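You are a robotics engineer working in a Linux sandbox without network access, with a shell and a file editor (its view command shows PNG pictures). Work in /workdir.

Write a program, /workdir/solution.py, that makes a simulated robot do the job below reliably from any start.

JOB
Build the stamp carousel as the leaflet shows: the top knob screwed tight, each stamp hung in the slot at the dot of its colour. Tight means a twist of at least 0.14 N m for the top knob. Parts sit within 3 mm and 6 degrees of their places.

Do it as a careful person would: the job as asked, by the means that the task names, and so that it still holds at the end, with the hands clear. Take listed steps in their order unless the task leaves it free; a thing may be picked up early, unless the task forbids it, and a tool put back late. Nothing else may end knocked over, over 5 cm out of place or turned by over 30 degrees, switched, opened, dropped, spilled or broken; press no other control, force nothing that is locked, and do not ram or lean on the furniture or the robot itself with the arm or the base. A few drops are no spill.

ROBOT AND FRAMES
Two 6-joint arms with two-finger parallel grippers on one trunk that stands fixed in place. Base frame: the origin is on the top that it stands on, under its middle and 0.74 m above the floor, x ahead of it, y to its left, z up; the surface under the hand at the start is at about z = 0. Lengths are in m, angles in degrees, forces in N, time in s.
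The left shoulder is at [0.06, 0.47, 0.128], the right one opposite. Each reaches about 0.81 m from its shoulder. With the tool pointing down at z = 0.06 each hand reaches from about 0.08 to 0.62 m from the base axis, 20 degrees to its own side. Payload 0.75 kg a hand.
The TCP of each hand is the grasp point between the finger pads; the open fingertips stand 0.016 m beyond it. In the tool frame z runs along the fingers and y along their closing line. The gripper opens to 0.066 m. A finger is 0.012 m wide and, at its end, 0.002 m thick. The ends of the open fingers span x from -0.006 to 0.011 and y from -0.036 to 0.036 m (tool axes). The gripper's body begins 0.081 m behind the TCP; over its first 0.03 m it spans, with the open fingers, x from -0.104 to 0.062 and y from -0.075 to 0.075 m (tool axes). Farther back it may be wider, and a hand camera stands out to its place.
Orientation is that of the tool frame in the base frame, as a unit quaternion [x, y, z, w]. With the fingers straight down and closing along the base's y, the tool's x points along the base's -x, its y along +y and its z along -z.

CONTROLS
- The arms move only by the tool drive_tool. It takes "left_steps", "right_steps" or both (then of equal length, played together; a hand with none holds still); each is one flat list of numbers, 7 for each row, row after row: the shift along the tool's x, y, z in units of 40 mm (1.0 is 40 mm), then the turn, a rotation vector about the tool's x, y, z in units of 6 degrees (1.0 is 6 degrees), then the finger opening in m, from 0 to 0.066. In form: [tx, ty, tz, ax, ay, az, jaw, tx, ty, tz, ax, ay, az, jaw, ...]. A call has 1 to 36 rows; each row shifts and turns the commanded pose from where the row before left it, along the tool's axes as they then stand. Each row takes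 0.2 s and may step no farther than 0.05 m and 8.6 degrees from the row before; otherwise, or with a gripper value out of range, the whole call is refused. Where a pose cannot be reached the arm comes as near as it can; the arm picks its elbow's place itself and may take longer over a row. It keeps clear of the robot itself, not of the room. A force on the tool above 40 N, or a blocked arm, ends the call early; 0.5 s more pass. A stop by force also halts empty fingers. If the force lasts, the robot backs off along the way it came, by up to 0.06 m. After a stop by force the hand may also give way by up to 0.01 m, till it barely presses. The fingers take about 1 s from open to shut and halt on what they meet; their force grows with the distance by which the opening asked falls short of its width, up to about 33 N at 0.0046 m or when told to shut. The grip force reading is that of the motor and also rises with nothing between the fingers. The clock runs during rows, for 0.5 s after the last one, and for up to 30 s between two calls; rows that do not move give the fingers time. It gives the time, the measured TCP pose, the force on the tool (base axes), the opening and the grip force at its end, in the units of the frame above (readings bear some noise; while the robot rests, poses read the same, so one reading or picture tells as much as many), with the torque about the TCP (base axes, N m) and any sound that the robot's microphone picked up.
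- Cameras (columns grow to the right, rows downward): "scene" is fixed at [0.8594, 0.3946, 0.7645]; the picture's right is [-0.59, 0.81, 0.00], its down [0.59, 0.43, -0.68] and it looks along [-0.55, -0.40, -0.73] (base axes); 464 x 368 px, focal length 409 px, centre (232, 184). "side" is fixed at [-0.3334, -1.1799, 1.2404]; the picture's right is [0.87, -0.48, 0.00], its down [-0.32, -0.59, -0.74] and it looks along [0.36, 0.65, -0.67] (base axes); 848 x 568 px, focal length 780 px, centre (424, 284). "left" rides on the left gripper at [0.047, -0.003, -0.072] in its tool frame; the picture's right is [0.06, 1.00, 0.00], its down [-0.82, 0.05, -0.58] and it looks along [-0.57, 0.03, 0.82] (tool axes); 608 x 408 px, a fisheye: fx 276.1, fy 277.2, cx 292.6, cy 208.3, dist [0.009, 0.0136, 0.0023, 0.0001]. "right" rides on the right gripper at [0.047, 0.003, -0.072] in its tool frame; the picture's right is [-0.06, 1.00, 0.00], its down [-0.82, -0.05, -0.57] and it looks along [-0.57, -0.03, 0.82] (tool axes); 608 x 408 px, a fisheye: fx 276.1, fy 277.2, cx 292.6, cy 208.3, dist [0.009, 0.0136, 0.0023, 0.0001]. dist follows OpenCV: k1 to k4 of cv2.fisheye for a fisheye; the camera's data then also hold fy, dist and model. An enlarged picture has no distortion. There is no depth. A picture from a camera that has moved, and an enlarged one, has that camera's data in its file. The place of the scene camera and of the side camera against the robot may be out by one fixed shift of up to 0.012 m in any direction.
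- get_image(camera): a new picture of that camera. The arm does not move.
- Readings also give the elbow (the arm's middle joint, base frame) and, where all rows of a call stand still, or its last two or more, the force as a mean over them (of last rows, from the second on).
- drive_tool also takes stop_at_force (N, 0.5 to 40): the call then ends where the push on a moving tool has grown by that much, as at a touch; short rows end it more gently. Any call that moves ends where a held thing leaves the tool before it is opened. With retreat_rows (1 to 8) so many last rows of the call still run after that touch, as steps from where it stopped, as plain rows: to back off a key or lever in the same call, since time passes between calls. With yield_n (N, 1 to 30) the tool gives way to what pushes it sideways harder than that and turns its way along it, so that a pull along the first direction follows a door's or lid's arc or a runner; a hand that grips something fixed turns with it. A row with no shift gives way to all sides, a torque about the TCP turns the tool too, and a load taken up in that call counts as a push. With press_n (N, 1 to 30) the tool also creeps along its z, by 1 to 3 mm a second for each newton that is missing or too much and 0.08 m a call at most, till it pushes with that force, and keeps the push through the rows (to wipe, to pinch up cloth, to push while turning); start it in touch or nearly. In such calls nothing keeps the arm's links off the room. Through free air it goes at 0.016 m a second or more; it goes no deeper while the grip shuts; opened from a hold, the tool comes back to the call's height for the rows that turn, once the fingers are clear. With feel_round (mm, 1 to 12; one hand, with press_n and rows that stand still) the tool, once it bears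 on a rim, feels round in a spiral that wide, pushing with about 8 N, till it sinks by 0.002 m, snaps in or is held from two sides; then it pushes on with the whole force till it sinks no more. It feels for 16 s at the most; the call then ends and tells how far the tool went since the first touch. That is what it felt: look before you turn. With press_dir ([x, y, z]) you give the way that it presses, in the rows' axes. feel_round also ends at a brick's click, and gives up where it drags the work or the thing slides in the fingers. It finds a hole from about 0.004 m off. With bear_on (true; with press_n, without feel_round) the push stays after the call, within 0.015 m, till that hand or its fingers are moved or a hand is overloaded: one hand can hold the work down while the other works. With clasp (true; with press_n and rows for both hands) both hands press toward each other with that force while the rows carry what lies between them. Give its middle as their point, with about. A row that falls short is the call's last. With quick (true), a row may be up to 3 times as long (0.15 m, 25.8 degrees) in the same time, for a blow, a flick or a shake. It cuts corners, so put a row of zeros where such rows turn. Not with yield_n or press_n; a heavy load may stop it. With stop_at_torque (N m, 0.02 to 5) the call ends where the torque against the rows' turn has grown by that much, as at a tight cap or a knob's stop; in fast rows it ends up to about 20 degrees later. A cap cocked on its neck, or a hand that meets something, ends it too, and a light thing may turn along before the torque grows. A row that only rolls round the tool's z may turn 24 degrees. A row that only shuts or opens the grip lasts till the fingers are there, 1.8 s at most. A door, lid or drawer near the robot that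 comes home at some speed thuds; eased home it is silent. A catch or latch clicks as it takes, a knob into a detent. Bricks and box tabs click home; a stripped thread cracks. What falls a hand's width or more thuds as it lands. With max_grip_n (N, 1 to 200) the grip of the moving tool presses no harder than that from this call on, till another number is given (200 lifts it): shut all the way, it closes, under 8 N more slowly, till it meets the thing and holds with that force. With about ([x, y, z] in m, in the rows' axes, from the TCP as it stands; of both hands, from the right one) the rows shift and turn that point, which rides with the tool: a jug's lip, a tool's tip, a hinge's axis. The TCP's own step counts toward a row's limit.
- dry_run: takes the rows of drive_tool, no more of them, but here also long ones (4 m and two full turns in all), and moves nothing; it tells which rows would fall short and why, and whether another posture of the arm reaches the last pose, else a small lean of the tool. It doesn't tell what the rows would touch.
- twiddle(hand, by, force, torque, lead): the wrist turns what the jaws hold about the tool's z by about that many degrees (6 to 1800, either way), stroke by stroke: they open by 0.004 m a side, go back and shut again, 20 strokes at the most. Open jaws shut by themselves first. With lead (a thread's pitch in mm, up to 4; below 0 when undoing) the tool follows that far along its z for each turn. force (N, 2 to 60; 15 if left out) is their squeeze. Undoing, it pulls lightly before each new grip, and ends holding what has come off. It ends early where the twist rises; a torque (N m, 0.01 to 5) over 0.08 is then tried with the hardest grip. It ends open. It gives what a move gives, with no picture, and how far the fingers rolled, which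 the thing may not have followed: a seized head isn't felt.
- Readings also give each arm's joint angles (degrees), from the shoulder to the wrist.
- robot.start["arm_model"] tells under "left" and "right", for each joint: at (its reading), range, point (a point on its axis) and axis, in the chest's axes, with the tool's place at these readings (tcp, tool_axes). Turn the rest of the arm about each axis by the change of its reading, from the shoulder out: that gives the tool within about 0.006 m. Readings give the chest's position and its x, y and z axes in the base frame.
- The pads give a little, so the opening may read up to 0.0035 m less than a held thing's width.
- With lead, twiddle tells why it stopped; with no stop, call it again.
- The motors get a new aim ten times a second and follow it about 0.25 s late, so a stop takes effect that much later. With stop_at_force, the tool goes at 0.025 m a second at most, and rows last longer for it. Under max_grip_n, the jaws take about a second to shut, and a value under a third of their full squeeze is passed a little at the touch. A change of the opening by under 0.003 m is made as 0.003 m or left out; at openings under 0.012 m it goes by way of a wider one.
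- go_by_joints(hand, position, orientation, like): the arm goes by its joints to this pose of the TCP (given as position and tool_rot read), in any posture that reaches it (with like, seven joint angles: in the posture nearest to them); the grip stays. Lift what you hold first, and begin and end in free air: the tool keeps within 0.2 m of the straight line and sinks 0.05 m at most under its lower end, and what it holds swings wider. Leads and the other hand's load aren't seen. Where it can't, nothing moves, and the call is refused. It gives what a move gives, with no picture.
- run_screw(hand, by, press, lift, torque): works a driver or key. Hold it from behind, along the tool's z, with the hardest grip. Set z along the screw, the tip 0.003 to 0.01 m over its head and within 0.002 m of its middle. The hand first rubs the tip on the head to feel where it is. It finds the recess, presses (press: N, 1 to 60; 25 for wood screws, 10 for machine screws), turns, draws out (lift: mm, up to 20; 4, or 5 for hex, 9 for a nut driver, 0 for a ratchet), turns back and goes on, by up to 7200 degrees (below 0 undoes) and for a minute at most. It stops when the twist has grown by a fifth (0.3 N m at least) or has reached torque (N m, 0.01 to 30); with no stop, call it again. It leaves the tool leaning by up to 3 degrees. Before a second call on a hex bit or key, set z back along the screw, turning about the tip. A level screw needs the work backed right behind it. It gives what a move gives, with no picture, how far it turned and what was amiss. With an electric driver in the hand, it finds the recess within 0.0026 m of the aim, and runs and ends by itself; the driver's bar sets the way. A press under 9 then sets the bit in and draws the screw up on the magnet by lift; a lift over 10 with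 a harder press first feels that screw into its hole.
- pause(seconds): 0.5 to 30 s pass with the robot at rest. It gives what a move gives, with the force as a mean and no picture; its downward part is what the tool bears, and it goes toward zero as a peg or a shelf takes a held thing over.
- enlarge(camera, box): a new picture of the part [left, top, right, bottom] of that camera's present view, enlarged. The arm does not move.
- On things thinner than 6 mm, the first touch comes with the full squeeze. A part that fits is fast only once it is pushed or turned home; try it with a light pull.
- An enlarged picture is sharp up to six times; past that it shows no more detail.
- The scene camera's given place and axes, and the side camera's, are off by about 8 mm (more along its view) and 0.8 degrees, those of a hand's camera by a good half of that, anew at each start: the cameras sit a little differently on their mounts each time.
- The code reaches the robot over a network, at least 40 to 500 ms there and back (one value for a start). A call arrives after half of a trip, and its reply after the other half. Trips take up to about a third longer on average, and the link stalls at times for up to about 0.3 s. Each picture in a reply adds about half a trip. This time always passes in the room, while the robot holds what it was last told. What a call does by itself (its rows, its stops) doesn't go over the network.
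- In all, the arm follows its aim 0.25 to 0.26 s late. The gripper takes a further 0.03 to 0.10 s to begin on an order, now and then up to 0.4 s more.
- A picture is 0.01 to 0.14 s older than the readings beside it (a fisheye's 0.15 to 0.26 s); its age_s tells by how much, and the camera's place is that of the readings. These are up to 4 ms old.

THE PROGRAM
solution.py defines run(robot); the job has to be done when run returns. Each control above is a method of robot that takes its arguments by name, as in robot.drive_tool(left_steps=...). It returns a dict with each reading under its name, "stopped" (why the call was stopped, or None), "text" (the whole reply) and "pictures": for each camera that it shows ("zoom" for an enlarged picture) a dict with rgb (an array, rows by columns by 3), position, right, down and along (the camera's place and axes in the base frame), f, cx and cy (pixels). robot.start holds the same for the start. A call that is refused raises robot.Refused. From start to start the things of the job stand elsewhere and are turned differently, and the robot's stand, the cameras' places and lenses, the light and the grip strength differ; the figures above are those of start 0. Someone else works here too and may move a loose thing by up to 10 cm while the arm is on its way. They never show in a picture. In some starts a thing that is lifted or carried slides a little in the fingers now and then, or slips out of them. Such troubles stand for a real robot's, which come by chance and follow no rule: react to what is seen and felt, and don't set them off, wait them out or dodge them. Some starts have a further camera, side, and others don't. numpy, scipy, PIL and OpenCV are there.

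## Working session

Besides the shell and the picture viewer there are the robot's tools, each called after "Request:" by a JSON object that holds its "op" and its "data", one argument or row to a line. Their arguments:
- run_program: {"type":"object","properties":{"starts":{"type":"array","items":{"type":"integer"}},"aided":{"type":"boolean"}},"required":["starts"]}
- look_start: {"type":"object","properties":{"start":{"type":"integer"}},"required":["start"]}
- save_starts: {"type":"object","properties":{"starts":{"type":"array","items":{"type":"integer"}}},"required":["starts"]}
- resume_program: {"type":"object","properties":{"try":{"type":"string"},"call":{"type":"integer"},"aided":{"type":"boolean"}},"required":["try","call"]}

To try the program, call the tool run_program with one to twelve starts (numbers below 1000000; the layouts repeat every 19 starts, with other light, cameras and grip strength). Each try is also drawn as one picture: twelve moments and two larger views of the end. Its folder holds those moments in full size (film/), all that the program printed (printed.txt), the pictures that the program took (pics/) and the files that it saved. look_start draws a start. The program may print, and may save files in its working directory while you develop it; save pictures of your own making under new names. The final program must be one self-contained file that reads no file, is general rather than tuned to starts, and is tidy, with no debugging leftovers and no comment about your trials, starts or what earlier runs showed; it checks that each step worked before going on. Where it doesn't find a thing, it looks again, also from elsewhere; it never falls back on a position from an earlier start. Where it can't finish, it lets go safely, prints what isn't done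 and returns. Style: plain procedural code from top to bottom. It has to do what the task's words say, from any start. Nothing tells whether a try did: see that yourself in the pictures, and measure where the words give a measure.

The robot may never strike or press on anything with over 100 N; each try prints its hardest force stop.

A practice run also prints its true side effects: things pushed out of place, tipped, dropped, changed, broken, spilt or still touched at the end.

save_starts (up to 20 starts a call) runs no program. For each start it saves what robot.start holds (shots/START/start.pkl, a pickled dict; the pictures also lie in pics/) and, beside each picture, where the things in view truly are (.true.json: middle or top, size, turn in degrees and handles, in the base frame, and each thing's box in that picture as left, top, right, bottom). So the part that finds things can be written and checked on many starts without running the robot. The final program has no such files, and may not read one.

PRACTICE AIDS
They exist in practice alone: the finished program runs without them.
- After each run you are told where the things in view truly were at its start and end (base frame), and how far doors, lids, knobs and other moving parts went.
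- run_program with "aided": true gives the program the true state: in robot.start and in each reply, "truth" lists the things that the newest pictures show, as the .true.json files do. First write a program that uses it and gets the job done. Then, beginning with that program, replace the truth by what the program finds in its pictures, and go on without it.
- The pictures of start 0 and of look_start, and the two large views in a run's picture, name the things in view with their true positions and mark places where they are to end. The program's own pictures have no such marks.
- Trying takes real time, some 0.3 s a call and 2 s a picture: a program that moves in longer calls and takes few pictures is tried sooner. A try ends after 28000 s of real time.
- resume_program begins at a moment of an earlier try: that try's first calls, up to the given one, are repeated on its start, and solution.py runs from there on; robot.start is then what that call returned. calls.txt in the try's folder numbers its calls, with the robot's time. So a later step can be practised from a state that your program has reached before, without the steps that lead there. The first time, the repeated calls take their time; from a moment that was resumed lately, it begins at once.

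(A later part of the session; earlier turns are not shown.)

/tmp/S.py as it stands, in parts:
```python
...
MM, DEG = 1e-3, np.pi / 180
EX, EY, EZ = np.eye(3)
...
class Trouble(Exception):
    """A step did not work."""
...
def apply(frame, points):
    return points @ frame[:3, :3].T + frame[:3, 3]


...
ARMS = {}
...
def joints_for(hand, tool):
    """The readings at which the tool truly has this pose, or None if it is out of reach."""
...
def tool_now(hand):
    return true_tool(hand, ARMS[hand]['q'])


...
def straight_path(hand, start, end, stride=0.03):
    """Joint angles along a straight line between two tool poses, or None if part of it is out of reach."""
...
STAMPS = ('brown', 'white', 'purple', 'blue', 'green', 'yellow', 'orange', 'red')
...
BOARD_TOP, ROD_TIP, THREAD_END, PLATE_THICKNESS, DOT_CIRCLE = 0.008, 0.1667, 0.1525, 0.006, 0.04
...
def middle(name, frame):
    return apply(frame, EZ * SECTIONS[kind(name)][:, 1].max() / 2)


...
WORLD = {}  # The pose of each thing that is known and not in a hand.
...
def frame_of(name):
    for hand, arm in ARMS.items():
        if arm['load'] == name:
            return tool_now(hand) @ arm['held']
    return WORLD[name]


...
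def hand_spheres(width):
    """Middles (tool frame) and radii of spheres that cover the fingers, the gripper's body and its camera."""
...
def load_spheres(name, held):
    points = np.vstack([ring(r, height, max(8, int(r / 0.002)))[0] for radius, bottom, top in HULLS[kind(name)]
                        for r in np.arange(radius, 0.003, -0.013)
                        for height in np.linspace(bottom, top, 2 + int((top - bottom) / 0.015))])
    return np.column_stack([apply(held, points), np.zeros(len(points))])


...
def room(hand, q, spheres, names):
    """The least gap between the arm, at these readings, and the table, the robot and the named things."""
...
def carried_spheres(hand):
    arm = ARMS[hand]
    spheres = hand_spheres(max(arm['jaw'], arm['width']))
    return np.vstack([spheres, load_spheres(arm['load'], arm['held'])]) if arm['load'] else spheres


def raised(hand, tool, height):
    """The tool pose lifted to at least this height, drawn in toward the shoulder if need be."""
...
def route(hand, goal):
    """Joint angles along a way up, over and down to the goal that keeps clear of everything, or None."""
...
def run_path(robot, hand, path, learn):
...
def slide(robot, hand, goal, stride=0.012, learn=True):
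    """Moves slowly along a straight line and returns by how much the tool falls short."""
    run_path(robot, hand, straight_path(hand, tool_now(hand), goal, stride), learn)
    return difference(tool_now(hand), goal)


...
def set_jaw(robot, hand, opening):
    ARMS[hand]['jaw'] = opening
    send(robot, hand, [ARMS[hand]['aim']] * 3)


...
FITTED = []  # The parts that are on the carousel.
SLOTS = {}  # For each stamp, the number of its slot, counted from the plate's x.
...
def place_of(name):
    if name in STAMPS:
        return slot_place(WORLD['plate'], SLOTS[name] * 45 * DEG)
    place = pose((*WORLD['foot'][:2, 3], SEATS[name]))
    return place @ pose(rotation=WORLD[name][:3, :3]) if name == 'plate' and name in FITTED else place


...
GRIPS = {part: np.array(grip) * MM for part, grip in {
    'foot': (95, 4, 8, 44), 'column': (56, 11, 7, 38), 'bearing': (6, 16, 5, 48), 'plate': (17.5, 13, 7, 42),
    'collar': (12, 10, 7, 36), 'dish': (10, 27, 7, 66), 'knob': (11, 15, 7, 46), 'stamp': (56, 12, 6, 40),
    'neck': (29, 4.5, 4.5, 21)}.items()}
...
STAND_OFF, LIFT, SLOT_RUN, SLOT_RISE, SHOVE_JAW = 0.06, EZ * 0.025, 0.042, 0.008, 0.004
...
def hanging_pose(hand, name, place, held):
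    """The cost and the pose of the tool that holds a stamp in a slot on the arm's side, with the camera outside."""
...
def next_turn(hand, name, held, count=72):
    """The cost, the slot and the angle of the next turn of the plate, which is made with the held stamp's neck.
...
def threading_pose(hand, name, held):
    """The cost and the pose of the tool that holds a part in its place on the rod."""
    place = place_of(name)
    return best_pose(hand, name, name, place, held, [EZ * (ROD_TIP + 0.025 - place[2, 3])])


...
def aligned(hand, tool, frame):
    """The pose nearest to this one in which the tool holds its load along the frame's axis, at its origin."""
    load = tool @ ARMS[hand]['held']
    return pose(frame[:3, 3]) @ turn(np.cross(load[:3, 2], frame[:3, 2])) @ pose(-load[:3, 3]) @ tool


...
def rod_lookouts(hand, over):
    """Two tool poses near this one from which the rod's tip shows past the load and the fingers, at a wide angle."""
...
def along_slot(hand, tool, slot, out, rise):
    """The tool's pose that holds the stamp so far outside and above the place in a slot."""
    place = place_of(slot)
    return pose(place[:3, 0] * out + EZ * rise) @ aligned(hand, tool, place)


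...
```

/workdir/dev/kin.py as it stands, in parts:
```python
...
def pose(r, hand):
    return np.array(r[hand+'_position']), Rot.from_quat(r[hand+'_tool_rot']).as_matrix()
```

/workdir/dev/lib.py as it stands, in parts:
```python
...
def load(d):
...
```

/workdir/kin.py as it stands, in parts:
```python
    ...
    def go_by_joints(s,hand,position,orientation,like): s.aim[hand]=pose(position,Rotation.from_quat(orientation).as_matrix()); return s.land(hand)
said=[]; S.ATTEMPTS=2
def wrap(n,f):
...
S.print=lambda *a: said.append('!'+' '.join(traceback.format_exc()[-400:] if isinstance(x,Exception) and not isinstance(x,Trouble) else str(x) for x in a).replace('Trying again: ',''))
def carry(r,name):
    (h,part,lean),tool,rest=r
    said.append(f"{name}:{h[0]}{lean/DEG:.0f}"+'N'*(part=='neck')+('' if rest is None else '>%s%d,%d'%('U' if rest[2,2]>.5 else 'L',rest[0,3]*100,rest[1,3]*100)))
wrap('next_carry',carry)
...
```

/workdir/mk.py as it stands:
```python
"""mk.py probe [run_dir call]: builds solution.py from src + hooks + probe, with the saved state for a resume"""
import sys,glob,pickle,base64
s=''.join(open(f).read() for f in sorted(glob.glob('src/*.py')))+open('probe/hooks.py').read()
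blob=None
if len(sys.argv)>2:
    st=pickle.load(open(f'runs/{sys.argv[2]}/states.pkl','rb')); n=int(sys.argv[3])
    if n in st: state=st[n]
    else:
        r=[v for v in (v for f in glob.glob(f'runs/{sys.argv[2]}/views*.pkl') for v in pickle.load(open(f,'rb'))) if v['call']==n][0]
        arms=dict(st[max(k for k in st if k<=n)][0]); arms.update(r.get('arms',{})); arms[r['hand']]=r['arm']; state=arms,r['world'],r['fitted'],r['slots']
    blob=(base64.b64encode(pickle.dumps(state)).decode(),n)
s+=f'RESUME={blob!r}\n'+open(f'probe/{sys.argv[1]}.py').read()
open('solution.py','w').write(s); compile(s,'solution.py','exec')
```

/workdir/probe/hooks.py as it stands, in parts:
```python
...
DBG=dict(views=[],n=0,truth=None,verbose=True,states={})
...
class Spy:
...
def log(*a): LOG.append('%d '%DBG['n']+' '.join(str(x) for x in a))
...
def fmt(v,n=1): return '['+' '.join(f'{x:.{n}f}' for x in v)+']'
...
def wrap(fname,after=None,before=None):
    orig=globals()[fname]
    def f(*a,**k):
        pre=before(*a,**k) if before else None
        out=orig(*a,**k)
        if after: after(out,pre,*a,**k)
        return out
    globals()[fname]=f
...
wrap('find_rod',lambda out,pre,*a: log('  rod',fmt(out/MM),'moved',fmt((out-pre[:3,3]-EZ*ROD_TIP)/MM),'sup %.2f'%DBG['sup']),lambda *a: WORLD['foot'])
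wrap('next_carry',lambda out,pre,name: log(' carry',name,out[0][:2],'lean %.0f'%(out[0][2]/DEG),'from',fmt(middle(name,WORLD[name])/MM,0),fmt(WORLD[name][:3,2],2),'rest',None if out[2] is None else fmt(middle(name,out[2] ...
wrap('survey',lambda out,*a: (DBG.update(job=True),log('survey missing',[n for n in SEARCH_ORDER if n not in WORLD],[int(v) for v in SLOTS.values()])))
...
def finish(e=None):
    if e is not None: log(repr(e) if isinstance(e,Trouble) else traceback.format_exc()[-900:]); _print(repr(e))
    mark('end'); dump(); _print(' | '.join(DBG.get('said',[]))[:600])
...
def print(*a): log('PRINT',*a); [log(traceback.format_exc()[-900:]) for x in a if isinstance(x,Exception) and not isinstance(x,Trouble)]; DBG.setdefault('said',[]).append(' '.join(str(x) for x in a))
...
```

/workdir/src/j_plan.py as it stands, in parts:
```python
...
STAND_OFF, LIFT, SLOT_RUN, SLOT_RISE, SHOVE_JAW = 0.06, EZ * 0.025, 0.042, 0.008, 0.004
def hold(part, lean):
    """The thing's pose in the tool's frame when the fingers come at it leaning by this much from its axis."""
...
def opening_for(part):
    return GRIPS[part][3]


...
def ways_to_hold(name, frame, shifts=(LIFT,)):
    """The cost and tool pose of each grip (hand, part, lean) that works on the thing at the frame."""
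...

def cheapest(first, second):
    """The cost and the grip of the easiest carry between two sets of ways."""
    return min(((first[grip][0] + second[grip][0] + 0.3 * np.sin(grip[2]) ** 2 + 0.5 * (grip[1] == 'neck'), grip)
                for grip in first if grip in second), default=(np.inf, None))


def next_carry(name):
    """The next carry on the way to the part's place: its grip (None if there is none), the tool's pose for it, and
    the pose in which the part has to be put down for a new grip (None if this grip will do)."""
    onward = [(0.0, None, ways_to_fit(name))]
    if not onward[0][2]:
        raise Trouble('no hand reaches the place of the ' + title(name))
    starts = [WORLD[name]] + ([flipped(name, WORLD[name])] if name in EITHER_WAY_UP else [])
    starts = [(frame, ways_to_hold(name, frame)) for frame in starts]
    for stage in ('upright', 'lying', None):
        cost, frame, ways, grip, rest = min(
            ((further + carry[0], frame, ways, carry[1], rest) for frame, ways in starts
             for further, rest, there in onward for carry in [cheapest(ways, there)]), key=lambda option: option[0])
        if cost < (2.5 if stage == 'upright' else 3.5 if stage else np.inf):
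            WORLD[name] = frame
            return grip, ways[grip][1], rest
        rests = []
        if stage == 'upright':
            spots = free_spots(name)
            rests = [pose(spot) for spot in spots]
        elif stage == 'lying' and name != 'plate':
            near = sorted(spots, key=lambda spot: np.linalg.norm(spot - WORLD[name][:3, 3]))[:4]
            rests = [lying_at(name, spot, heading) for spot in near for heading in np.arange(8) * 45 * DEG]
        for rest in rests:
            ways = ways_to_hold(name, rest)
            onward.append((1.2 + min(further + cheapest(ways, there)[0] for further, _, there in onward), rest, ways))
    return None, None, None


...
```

```bash
cd /workdir && python - <<'EOF'
s=open('kin.py').read()
s=s.replace("def carry(r,name):\n    (h,part,lean),tool,rest=r","def carry(r,name):\n    if r[0] is None: return said.append('!nogrip '+name)\n    (h,part,lean),tool,rest=r")
open('kin.py','w').write(s)
s=open('probe/hooks.py').read()
s=s.replace("wrap('next_carry',lambda out,pre,name: log(' carry'","wrap('best_shove',lambda out,pre,name: log(' SHOVE',name,fmt(middle(name,WORLD[name])/MM,0),fmt(WORLD[name][:3,2],2),None if out is None else (out[0],fmt(out[1][:3,3]/MM,0),fmt(out[2][:3,3]/MM,0),fmt(out[1][:3,2],2))))\nwrap('next_carry',lambda out,pre,name: out[0] is None or log(' carry'")
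open('probe/hooks.py','w').write(s)
EOF
cat src/*.py > /tmp/clean.py; awk 'length>120{print FILENAME": "FNR}' src/*.py
(python kin.py h0 1 > /tmp/k0.txt 2>&1 &) ; sleep 3; python kin.py h1 1 > /tmp/k1.txt 2>&1; sleep 20; cat /tmp/k0.txt /tmp/k1.txt
```

```text
0 1 t=737 calls=317 cpu=31 [23.55 -4.04] purple:r-70>U50,-37 blue:r107>L50,-34 blue:r55>U48,-50 !The carousel is built.
2 1 t=648 calls=282 cpu=16 [22.84 -3.98] !The carousel is built.
4 1 t=614 calls=271 cpu=16 [22.39 -3.83] !The carousel is built.
6 1 t=765 calls=336 cpu=42 [23.42 -4.09] collar:l-55>U44,26 knob:r-138>L44,-51 knob:r42>U44,-50 purple:r-107N>L44,-53 purple:r55>U44,-50 !The carousel is built.
8 1 t=691 calls=301 cpu=20 [23.46 -3.84] yellow:r-70>U45,-37 !The carousel is built.
10 1 t=673 calls=294 cpu=29 [19.93 -0.01] knob:r-138>L42,-45 knob:r42>U30,-42 !The carousel is built.
12 1 t=595 calls=265 cpu=16 [26.7 -4.3] !The carousel is built.
14 1 t=616 calls=269 cpu=16 [23.46 -4.37] !The carousel is built.
16 1 t=652 calls=288 cpu=22 [21.98 -2.47] yellow:r-70>U47,-34 !The carousel is built.
18 1 t=626 calls=273 cpu=19 [22.35 -3.87] !The carousel is built.
1 1 t=1052 calls=426 cpu=52 [22.46 -2.1 ] collar:l-55>U50,29 !goal [198.  77. 126.] q[ 69.   5. 104.   1.  55.  -6.] {} start [75. 59. 19. -0. 86. -2.] !there is no free way for the left hand green:r-42>U26,17 yellow:r125>L43,-40 yellow:r55>U42,-50 yellow:r-42>U26,17 orange:r-42>U26,17 red:r-42>U26,17 !The carousel is built.
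3 1 t=697 calls=303 cpu=28 [23.57 -4.08] purple:r-125>L50,-34 purple:r55>U42,-48 !The carousel is built.
5 1 t=594 calls=265 cpu=16 [23.07 -3.94] !The carousel is built.
7 1 t=681 calls=298 cpu=28 [26.15 -4.34] blue:r-90N>L42,-43 blue:r55>U42,-47 !The carousel is built.
9 1 t=641 calls=281 cpu=17 [23.46 -3.96] !The carousel is built.
11 1 t=702 calls=303 cpu=27 [23.1  -3.93] yellow:r-125>L51,-34 yellow:r55>U42,-47 !The carousel is built.
13 1 t=630 calls=281 cpu=22 [26.53 -3.95] collar:l-55>U48,28 purple:r-70>U42,-50 !The carousel is built.
15 1 t=614 calls=273 cpu=19 [22.52 -3.99] !The carousel is built.
17 1 t=662 calls=289 cpu=22 [23.36 -4.04] yellow:r-55>U42,-50 !The carousel is built.
```

```bash
cd /workdir && python kin.py 1 1 v | fold -w 200; cat > t88.py <<'EOF'
from dev.lib import *
import S
a,w,f,s,hand,goal=pickle.load(open('/tmp/fail.pkl','rb'))
ARMS.update(a); WORLD.update(w); FITTED.extend(f); SLOTS.update(s)
start=tool_now(hand); sp=carried_spheres(hand)
print(ARMS[hand]['load'],start[:3,3],start[:3,2],goal[:3,3],goal[:3,2])
for n in WORLD: print(n,(WORLD[n][:3,3]*1000).round(), round(room(hand,ARMS[hand]['q'],sp,[n])*1000,1), round(room(hand,joints_for(hand,goal),sp,[n])*1000,1))
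for h in np.arange(.1,.37,.04):
    r=raised(hand,start,h); r2=raised(hand,goal,h)
    p=straight_path(hand,start,r) if r is not start else None
    p2=straight_path(hand,r2,goal) if r2 is not goal else None
    print(h.round(2),r[:3,3].round(3),None if p is None else [round(room(hand,q,sp,WORLD)*1000) for q in p],r2[:3,3].round(3),None if p2 is None else [round(room(hand,q,sp,WORLD)*1000) for q in p2])
EOF
python t88.py
```

```text
1 1 t=1052 calls=426 cpu=59 [22.46 -2.1 ] column:l-28 bearing:l-15 plate:l-15 collar:l-55>U50,29 collar:l-15 dish:r0 knob:r0 brown:r0 @-70 +45 @-70 +20 @-140 +25 white:r0 @-70 +20 @-140 +5 purple:r0 @
-45 -25 @-25 -45 @-25 -45 @-25 -45 @-25 -45 @-25 -45 blue:r0 @-115 -5 green:l-15 !goal [198.  77. 126.] q[ 69.   5. 104.   1.  55.  -6.] {} start [75. 59. 19. -0. 86. -2.] !there is no free way for th
e left hand green:r-42>U26,17 green:l0 @105 -65 @130 +0 yellow:r125>L43,-40 yellow:r55>U42,-50 yellow:r-42>U26,17 yellow:l0 @85 +45 orange:r-42>U26,17 orange:l0 @85 +45 red:r-42>U26,17 red:l0 @85 +0 !
The carousel is built.
green [ 0.22 -0.14  0.1 ] [ 0.06 -0.25 -0.97] [0.2  0.08 0.13] [ 0.06 -0.25 -0.97]
leaflet [474. -49.  -1.] 32.0 60.0
parts board [224. 239.   0.] 32.0 55.2
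stamp board [ 254. -268.   -0.] 24.4 60.0
red [ 299. -197.    8.] 32.0 60.0
yellow [ 361. -315.   16.] 32.0 60.0
orange [ 219. -256.    8.] 32.0 60.0
foot [225. -21.   0.] 28.0 55.4
column [225. -21.  20.] 32.0 60.0
bearing [225. -21.  80.] 32.0 60.0
plate [225. -21.  90.] 20.6 14.1
collar [225. -21. 114.] 32.0 60.0
dish [225. -21. 134.] 17.1 60.0
knob [225. -21. 155.] 16.6 54.4
brown [284.  -5.  52.] 32.0 60.0
white [278. -52.  52.] 32.0 60.0
purple [241. -81.  52.] 18.9 60.0
blue [194. -75.  52.] 27.7 60.0
0.1 [ 0.22 -0.14  0.1 ] [17, 17] [0.2  0.08 0.13] None
0.14 [ 0.21 -0.11  0.14] [12, 10, 6, 0] [0.2  0.08 0.14] [12, 14]
0.18 [ 0.21 -0.11  0.18] [15, 15, 9, 2, 11, 14] [0.2  0.08 0.18] [13, 9, 11, 14]
0.22 [ 0.2  -0.08  0.22] [14, 13, 7, -3, 2, 20, 25, 23] [0.2  0.08 0.22] [51, 35, 14, 9, 12, 14]
0.26 [ 0.19 -0.04  0.26] [15, 11, 12, -2, 1, 8, 15, 17, 12, 16, 19] [0.2  0.08 0.26] [73, 67, 56, 31, 10, 9, 13, 14]
0.3 [ 0.19 -0.04  0.3 ] [15, 12, 15, 3, 0, 5, 26, 25, 24, 34, 41, 41, 41] [0.2  0.08 0.3 ] [75, 75, 75, 67, 51, 25, 9, 9, 13, 14]
0.34 [0.18 0.   0.34] [15, 12, 12, 7, -3, -3, 13, 11, 13, 24, 40, 40, 40, 40, 40, 40] [0.2  0.08 0.34] [75, 75, 75, 75, 75, 65, 43, 19, 9, 9, 14, 14]
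```

```bash
cd /workdir && sed -i 's/S.ATTEMPTS=2/S.ATTEMPTS=4/' kin.py; (timeout 560 python kin.py 1 2,3,4,5,6,7,8,9,10 > /tmp/k0.txt 2>&1 &) ; sleep 3; timeout 560 python kin.py 10,16 2,3,4,5,6,7,8,9,10 > /tmp/k1.txt 2>&1; sleep 10; cut -c1-330 /tmp/k0.txt; cut -c1-250 /tmp/k1.txt
```

```text
1 2 t=953 calls=403 cpu=52 [22.84 -2.06] collar:l-55>U50,29 green:r-28>U26,17 yellow:r125>L43,-40 yellow:r55>U29,-34 yellow:r-28>U26,17 orange:r-28>U26,17 red:r-28>U26,17 !The carousel is built.
1 3 t=1036 calls=416 cpu=56 [22.53 -1.98] collar:l-55>U50,29 !goal [198.  79. 127.] q[ 70.   4. 106.   2.  53.  -8.] {} start [75. 58. 22.  1. 84. -4.] !there is no free way for the left hand yellow:r125>L43,-40 yellow:r55>U42,-50 yellow:r-42>U26,17 orange:r-42>U26,17 red:r-42>U26,17 !The carousel is built.
1 4 t=1004 calls=411 cpu=50 [22.49 -1.98] collar:l-55>U50,29 !goal [194.  78. 124.] q[ 71.   4. 108.   2.  51.  -6.] {} start [ 74.  55.  29.   4.  80. -16.] !there is no free way for the left hand yellow:r125>L43,-40 yellow:r55>U42,-50 yellow:r-42>U26,17 orange:r-42>U26,17 red:r-42>U26,17 !The carousel is built.
1 5 t=1119 calls=447 cpu=64 [22.54 -2.06] collar:l-55>U50,29 !goal [199.  78. 128.] q[ 69.   5. 104.   1.  57.  -7.] {} start [75. 60. 18. -1. 89. -2.] !there is no free way for the left hand !goal [199.  77. 127.] q[ 70.   5. 103.   0.  57.  -7.] {} start [75. 60. 16. -0. 89. -5.] green:r-42>U26,17 yellow:r-90>L41,-34 yellow:r5
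1 6 t=987 calls=406 cpu=51 [22.47 -1.99] collar:l-55>U50,29 !goal [192.  77. 126.] q[ 71.   6. 106.  -0.  53.   0.] {} start [75. 60. 18. -0. 86. -1.] !there is no free way for the left hand green:r-28>U26,17 yellow:r-90>L41,-34 yellow:r55>U29,-34 yellow:r-28>U26,17 orange:r-28>U26,17 red:r-28>U26,17 !The carousel is built.
1 7 t=935 calls=390 cpu=39 [22.65 -1.82] collar:l-55>U50,29 yellow:r125>L43,-40 yellow:r55>U29,-34 yellow:r-28>U26,17 orange:r-28>U26,17 red:r-28>U26,17 !The carousel is built.
1 8 t=918 calls=390 cpu=38 [22.66 -1.85] collar:l-55>U50,29 yellow:r-90>L41,-34 yellow:r55>U29,-34 yellow:r-28>U26,17 orange:r-28>U26,17 red:r-28>U26,17 !The carousel is built.
1 9 t=1053 calls=426 cpu=42 [22.59 -2.02] collar:l-55>U50,29 !goal [197.  79. 125.] q[ 70.   4. 107.   0.  54.  -6.] {} start [ 75.  55.  27.   2.  83. -13.] !there is no free way for the left hand yellow:r125>L43,-40 yellow:r55>U42,-50 yellow:r-42>U26,17 orange:r-42>U26,17 red:r-42>U26,17 !The carousel is built.
1 10 t=964 calls=399 cpu=39 [22.57 -1.96] collar:l-55>U50,29 yellow:r-90>L41,-34 yellow:r55>U29,-34 yellow:r-28>U26,17 orange:r-28>U26,17 red:r-28>U26,17 !The carousel is built.
10 2 t=673 calls=298 cpu=30 [19.85  0.01] knob:r-138>L42,-48 knob:r42>U30,-42 !The carousel is built.
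10 3 t=683 calls=300 cpu=31 [19.95 -0.13] knob:r-138>L42,-48 knob:r42>U30,-42 !The carousel is built.
10 4 t=674 calls=301 cpu=30 [20.05 -0.08] knob:r-138>L42,-45 knob:r42>U30,-42 !The carousel is built.
10 5 t=666 calls=296 cpu=29 [20.02 -0.18] knob:r-138>L42,-48 knob:r42>U30,-42 !The carousel is built.
10 6 t=714 calls=312 cpu=30 [19.98  0.06] knob:r-138>L42,-45 knob:r42>U30,-42 !The carousel is built.
10 7 t=693 calls=305 cpu=30 [19.96  0.07] knob:r-138>L42,-48 knob:r42>U30,-42 !The carousel is built.
10 8 t=650 calls=290 cpu=29 [19.95 -0.02] knob:r-138>L42,-48 knob:r42>U30,-42 !The carousel is built.
10 9 t=717 calls=311 cpu=29 [20.06 -0.05] knob:r-138>L42,-48 knob:r42>U30,-42 !The carousel is built.
10 10 t=683 calls=301 cpu=24 [20.   -0.08] knob:r-138>L42,-48 knob:r42>U30,-42 !The carousel is built.
16 2 t=674 calls=294 cpu=18 [22.1  -2.57] yellow:r-70>U47,-34 !The carousel is built.
16 3 t=626 calls=277 cpu=18 [22.12 -2.44] yellow:r-70>U47,-34 !The carousel is built.
16 4 t=672 calls=291 cpu=18 [22.18 -2.59] yellow:r-70>U47,-34 !The carousel is built.
16 5 t=676 calls=293 cpu=18 [22.06 -2.4 ] yellow:r-70>U47,-34 !The carousel is built.
16 6 t=692 calls=301 cpu=18 [22.08 -2.6 ] yellow:r-70>U47,-34 !The carousel is built.
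16 7 t=704 calls=304 cpu=18 [21.91 -2.6 ] yellow:r-70>U47,-34 !The carousel is built.
16 8 t=637 calls=279 cpu=18 [22.18 -2.65] yellow:r-70>U47,-34 !The carousel is built.
16 9 t=680 calls=294 cpu=18 [22.   -2.46] yellow:r-70>U47,-34 !The carousel is built.
16 10 t=691 calls=299 cpu=18 [21.83 -2.36] yellow:r-70>U47,-34 !The carousel is built.
```

```bash
cd /workdir && cat > e.py <<'EOF'
from dev.ed import *
sub('j_plan.py','''def cheapest(first, second):''','''def ways_to_take(name, frame):
    """The ways to hold a thing, at a higher cost where the arm could hardly lift it past the carousel."""
    ways = ways_to_hold(name, frame)
    for (hand, part, lean), (cost, tool) in ways.items():
        spheres = np.vstack([hand_spheres(opening_for(part)), load_spheres(name, hold(part, lean))])
        rise = straight_path(hand, pose(LIFT) @ tool, raised(hand, pose(LIFT) @ tool, 0.22)) or []
        if any(room(hand, q, spheres, ['foot', *FITTED]) < 0.007 for q in rise):
            ways[hand, part, lean] = cost + 1.5, tool
    return ways


def cheapest(first, second):''')
sub('j_plan.py',"starts = [(frame, ways_to_hold(name, frame)) for frame in starts]","starts = [(frame, ways_to_take(name, frame)) for frame in starts]")
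EOF
python e.py; (timeout 560 python kin.py 1 1,3,4,5,6,9,11,12 > /tmp/k0.txt 2>&1 &) ; sleep 3; timeout 570 python kin.py all 2 > /tmp/k1.txt 2>&1; cut -c1-330 /tmp/k0.txt; cut -c1-250 /tmp/k1.txt
```

```text
1 1 t=984 calls=407 cpu=43 [22.46 -2.1 ] collar:l-55>U50,29 green:r-42>U26,17 yellow:r125>L43,-40 yellow:r55>U42,-50 yellow:r-42>U26,17 orange:r-42>U26,17 red:r-42>U26,17 !The carousel is built.
1 3 t=998 calls=407 cpu=44 [22.53 -1.98] collar:l-55>U50,29 green:r-42>U26,17 yellow:r125>L43,-40 yellow:r55>U42,-50 yellow:r-42>U26,17 orange:r-42>U26,17 red:r-42>U26,17 !The carousel is built.
1 4 t=964 calls=401 cpu=47 [22.49 -1.98] collar:l-55>U50,29 green:r-42>U26,17 yellow:r125>L43,-40 yellow:r55>U42,-50 yellow:r-42>U26,17 orange:r-42>U26,17 red:r-42>U26,17 !The carousel is built.
1 5 t=960 calls=398 cpu=53 [22.54 -2.06] collar:l-55>U50,29 green:r-42>U26,17 yellow:r-90>L41,-34 yellow:r55>U42,-50 yellow:r-42>U26,17 orange:r-42>U26,17 red:r-42>U26,17 !The carousel is built.
1 6 t=916 calls=386 cpu=55 [22.47 -1.99] collar:l-55>U50,29 green:r-28>U26,17 yellow:r-90>L41,-34 yellow:r55>U29,-34 yellow:r-28>U26,17 orange:r-28>U26,17 red:r-28>U26,17 !The carousel is built.
1 9 t=1013 calls=417 cpu=52 [22.59 -2.02] collar:l-55>U50,29 green:r-42>U26,17 yellow:r125>L43,-40 yellow:r55>U42,-50 yellow:r-42>U26,17 orange:r-42>U26,17 red:r-42>U26,17 !The carousel is built.
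1 11 t=943 calls=393 cpu=51 [22.55 -2.09] collar:l-55>U50,29 green:r-42>U26,17 yellow:r-90>L41,-34 yellow:r55>U42,-50 yellow:r-42>U26,17 orange:r-42>U26,17 red:r-42>U26,17 !The carousel is built.
1 12 t=933 calls=384 cpu=51 [22.71 -2.08] collar:l-55>U50,29 green:r-42>U26,17 yellow:r125>L43,-40 yellow:r55>U42,-50 yellow:r-42>U26,17 orange:r-42>U26,17 red:r-42>U26,17 !The carousel is built.
0 2 t=714 calls=312 cpu=28 [23.57 -3.87] purple:r-70>U48,-50 blue:r107>L50,-34 blue:r55>U14,-18 !The carousel is built.
1 2 t=953 calls=403 cpu=42 [22.84 -2.06] collar:l-55>U50,29 green:r-28>U26,17 yellow:r125>L43,-40 yellow:r55>U29,-34 yellow:r-28>U26,17 orange:r-28>U26,17 red:r-28>U26,17 !The carousel is built.
2 2 t=628 calls=277 cpu=16 [22.93 -3.98] !The carousel is built.
3 2 t=695 calls=301 cpu=27 [23.52 -3.97] purple:r-125>L50,-34 purple:r55>U42,-48 !The carousel is built.
4 2 t=628 calls=276 cpu=17 [22.47 -3.96] !The carousel is built.
5 2 t=594 calls=264 cpu=17 [22.88 -3.91] !The carousel is built.
6 2 t=779 calls=342 cpu=50 [23.54 -3.92] collar:l-55>U44,26 knob:r-138>L44,-51 knob:r42>U44,-50 purple:r-107N>L44,-34 purple:r55>U14,-18 !The carousel is built.
7 2 t=660 calls=293 cpu=33 [26.12 -4.16] blue:r-90N>L42,-43 blue:r55>U42,-47 !The carousel is built.
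8 2 t=655 calls=284 cpu=21 [23.55 -4.02] yellow:r-70>U45,-37 !The carousel is built.
9 2 t=636 calls=278 cpu=18 [23.46 -3.93] !The carousel is built.
10 2 t=673 calls=298 cpu=30 [19.85  0.01] knob:r-138>L42,-48 knob:r42>U30,-42 !The carousel is built.
11 2 t=682 calls=301 cpu=29 [23.1 -4. ] yellow:r-125>L51,-34 yellow:r55>U42,-47 !The carousel is built.
12 2 t=577 calls=263 cpu=17 [26.7  -4.26] !The carousel is built.
13 2 t=665 calls=293 cpu=24 [26.41 -4.08] collar:l-55>U48,28 purple:r-70>U42,-50 !The carousel is built.
14 2 t=662 calls=284 cpu=17 [23.53 -4.51] !The carousel is built.
15 2 t=621 calls=277 cpu=18 [22.43 -3.9 ] !The carousel is built.
16 2 t=674 calls=294 cpu=22 [22.1  -2.57] yellow:r-70>U47,-34 !The carousel is built.
17 2 t=644 calls=289 cpu=21 [23.45 -3.96] yellow:r-55>U42,-50 !The carousel is built.
18 2 t=633 calls=277 cpu=17 [22.71 -4.06] !The carousel is built.
```

```bash
cd /workdir; grep -l "left the tool" runs/*/log.txt runs/*/printed.txt 2>/dev/null | sed 's/.log.txt//;s/.printed.txt//' | sort -u | tr '\n' ' '; echo; for f in $(grep -l "left the tool" runs/0[34]*/log.txt); do echo "== $f"; grep -B2 "STOPPED.*left the tool" $f | cut -c1-110 | head -8; done; df -h /workdir | tail -1
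```

```text
runs/011_start22 runs/033_start67 runs/037_start191 runs/038_start227 runs/039_start228 runs/041_start234 
== runs/033_start67/log.txt
542   slide r [200 -163 49] short [0.4 0.6 1.2][0.4 -0.3 -0.5] [1 1 -6] w22.1 g34
543   load blue [-0.1 0.2 0.3][0.0 0.1 -1.3] True sup 0.90
544 STOPPED drive_tool stopped in row 8 (right hand): the held thing left the tool; the commanded pose is now 
== runs/037_start191/log.txt
57   slide l [282 320 74] short [0.3 -1.2 -0.5][-0.1 0.0 0.4] [-0 -1 3] w37.5 g0
58   jaw 0 [0 -0 3] w19.9 g31
59 STOPPED drive_tool stopped in row 6 (left hand): the held thing left the tool; the commanded pose is now th
== runs/038_start227/log.txt
148   slide l [341 220 35] short [0.3 0.9 -0.7][0.1 0.1 -0.0] [1 2 4] w42.1 g0
149   jaw 0 [-1 -0 4] w23.2 g33
150 STOPPED drive_tool stopped in row 6 (left hand): the held thing left the tool; the commanded pose is now t
--
173   slide l [340 220 35] short [0.1 0.4 -1.0][-0.0 -0.0 -0.1] [0 -1 4] w41.6 g0
174   jaw 0 [1 -0 3] w23.5 g33
175 STOPPED drive_tool stopped in row 6 (left hand): the held thing left the tool; the commanded pose is now t
== runs/041_start234/log.txt
96   slide l [404 283 47] short [2.4 -1.2 2.0][-0.4 -0.3 -0.3] [0 0 -6] w28.5 g33
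97   load bearing [-0.6 0.1 -0.3][-0.2 -0.1 0.2] True sup 0.95
98 STOPPED drive_tool stopped in row 7 (left hand): the held thing left the tool; the commanded pose is now th
/dev/vda        252G  5.4G   76G   7% /
```

```bash
cd /workdir && cat > probe/p8.py <<'EOF'
_run=run; DROP=[]
def dropper(hand,pre,robot,name):
    if name in DROP:
        DROP.remove(name); rng=DBG['rng']; arm=ARMS[hand]
        if name in STAMPS:
            slot=next_turn(hand,name,arm['held'])[1]
            goal=along_slot(hand,hanging_pose(hand,name,place_of(slot),arm['held'])[1],slot,SLOT_RUN,SLOT_RISE)
        else:
            tool=threading_pose(hand,name,arm['held'])[1]
            goal=rod_lookouts(hand,aligned(hand,tool,pose(apply(WORLD['foot'],EZ*(ROD_TIP+.02)))))[0]
        path=route(hand,goal)
        run_path(robot,hand,path[:max(2,int(len(path)*rng.uniform(.1,1 if name in STAMPS else .7)))],True)
        log('DROPPING',name,fmt(frame_of(name)[:3,3]/MM,0))
        set_jaw(robot,hand,min(.066,2*GRIPS[ARMS[hand]['part']][1]+.005))
        slide(robot,hand,raised(hand,tool_now(hand),tool_now(hand)[2,3]+.03)); set_jaw(robot,hand,0.0)
        raise Trouble('dropped '+name)
wrap('bring',dropper)
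def run(robot):
    rng=DBG['rng']=np.random.default_rng(int(abs(robot.start['left_position'][0])*1e4+abs(robot.start['right_position'][1])*1e8))
    DROP.extend([*rng.choice(['column','bearing','collar','dish','knob'],1,replace=False),*rng.choice(STAMPS,2,replace=False)])
    try: _run(Spy(robot)); finish()
    except Exception as e: finish(e)
EOF
python mk.py p8
```

```text
(no output)
```

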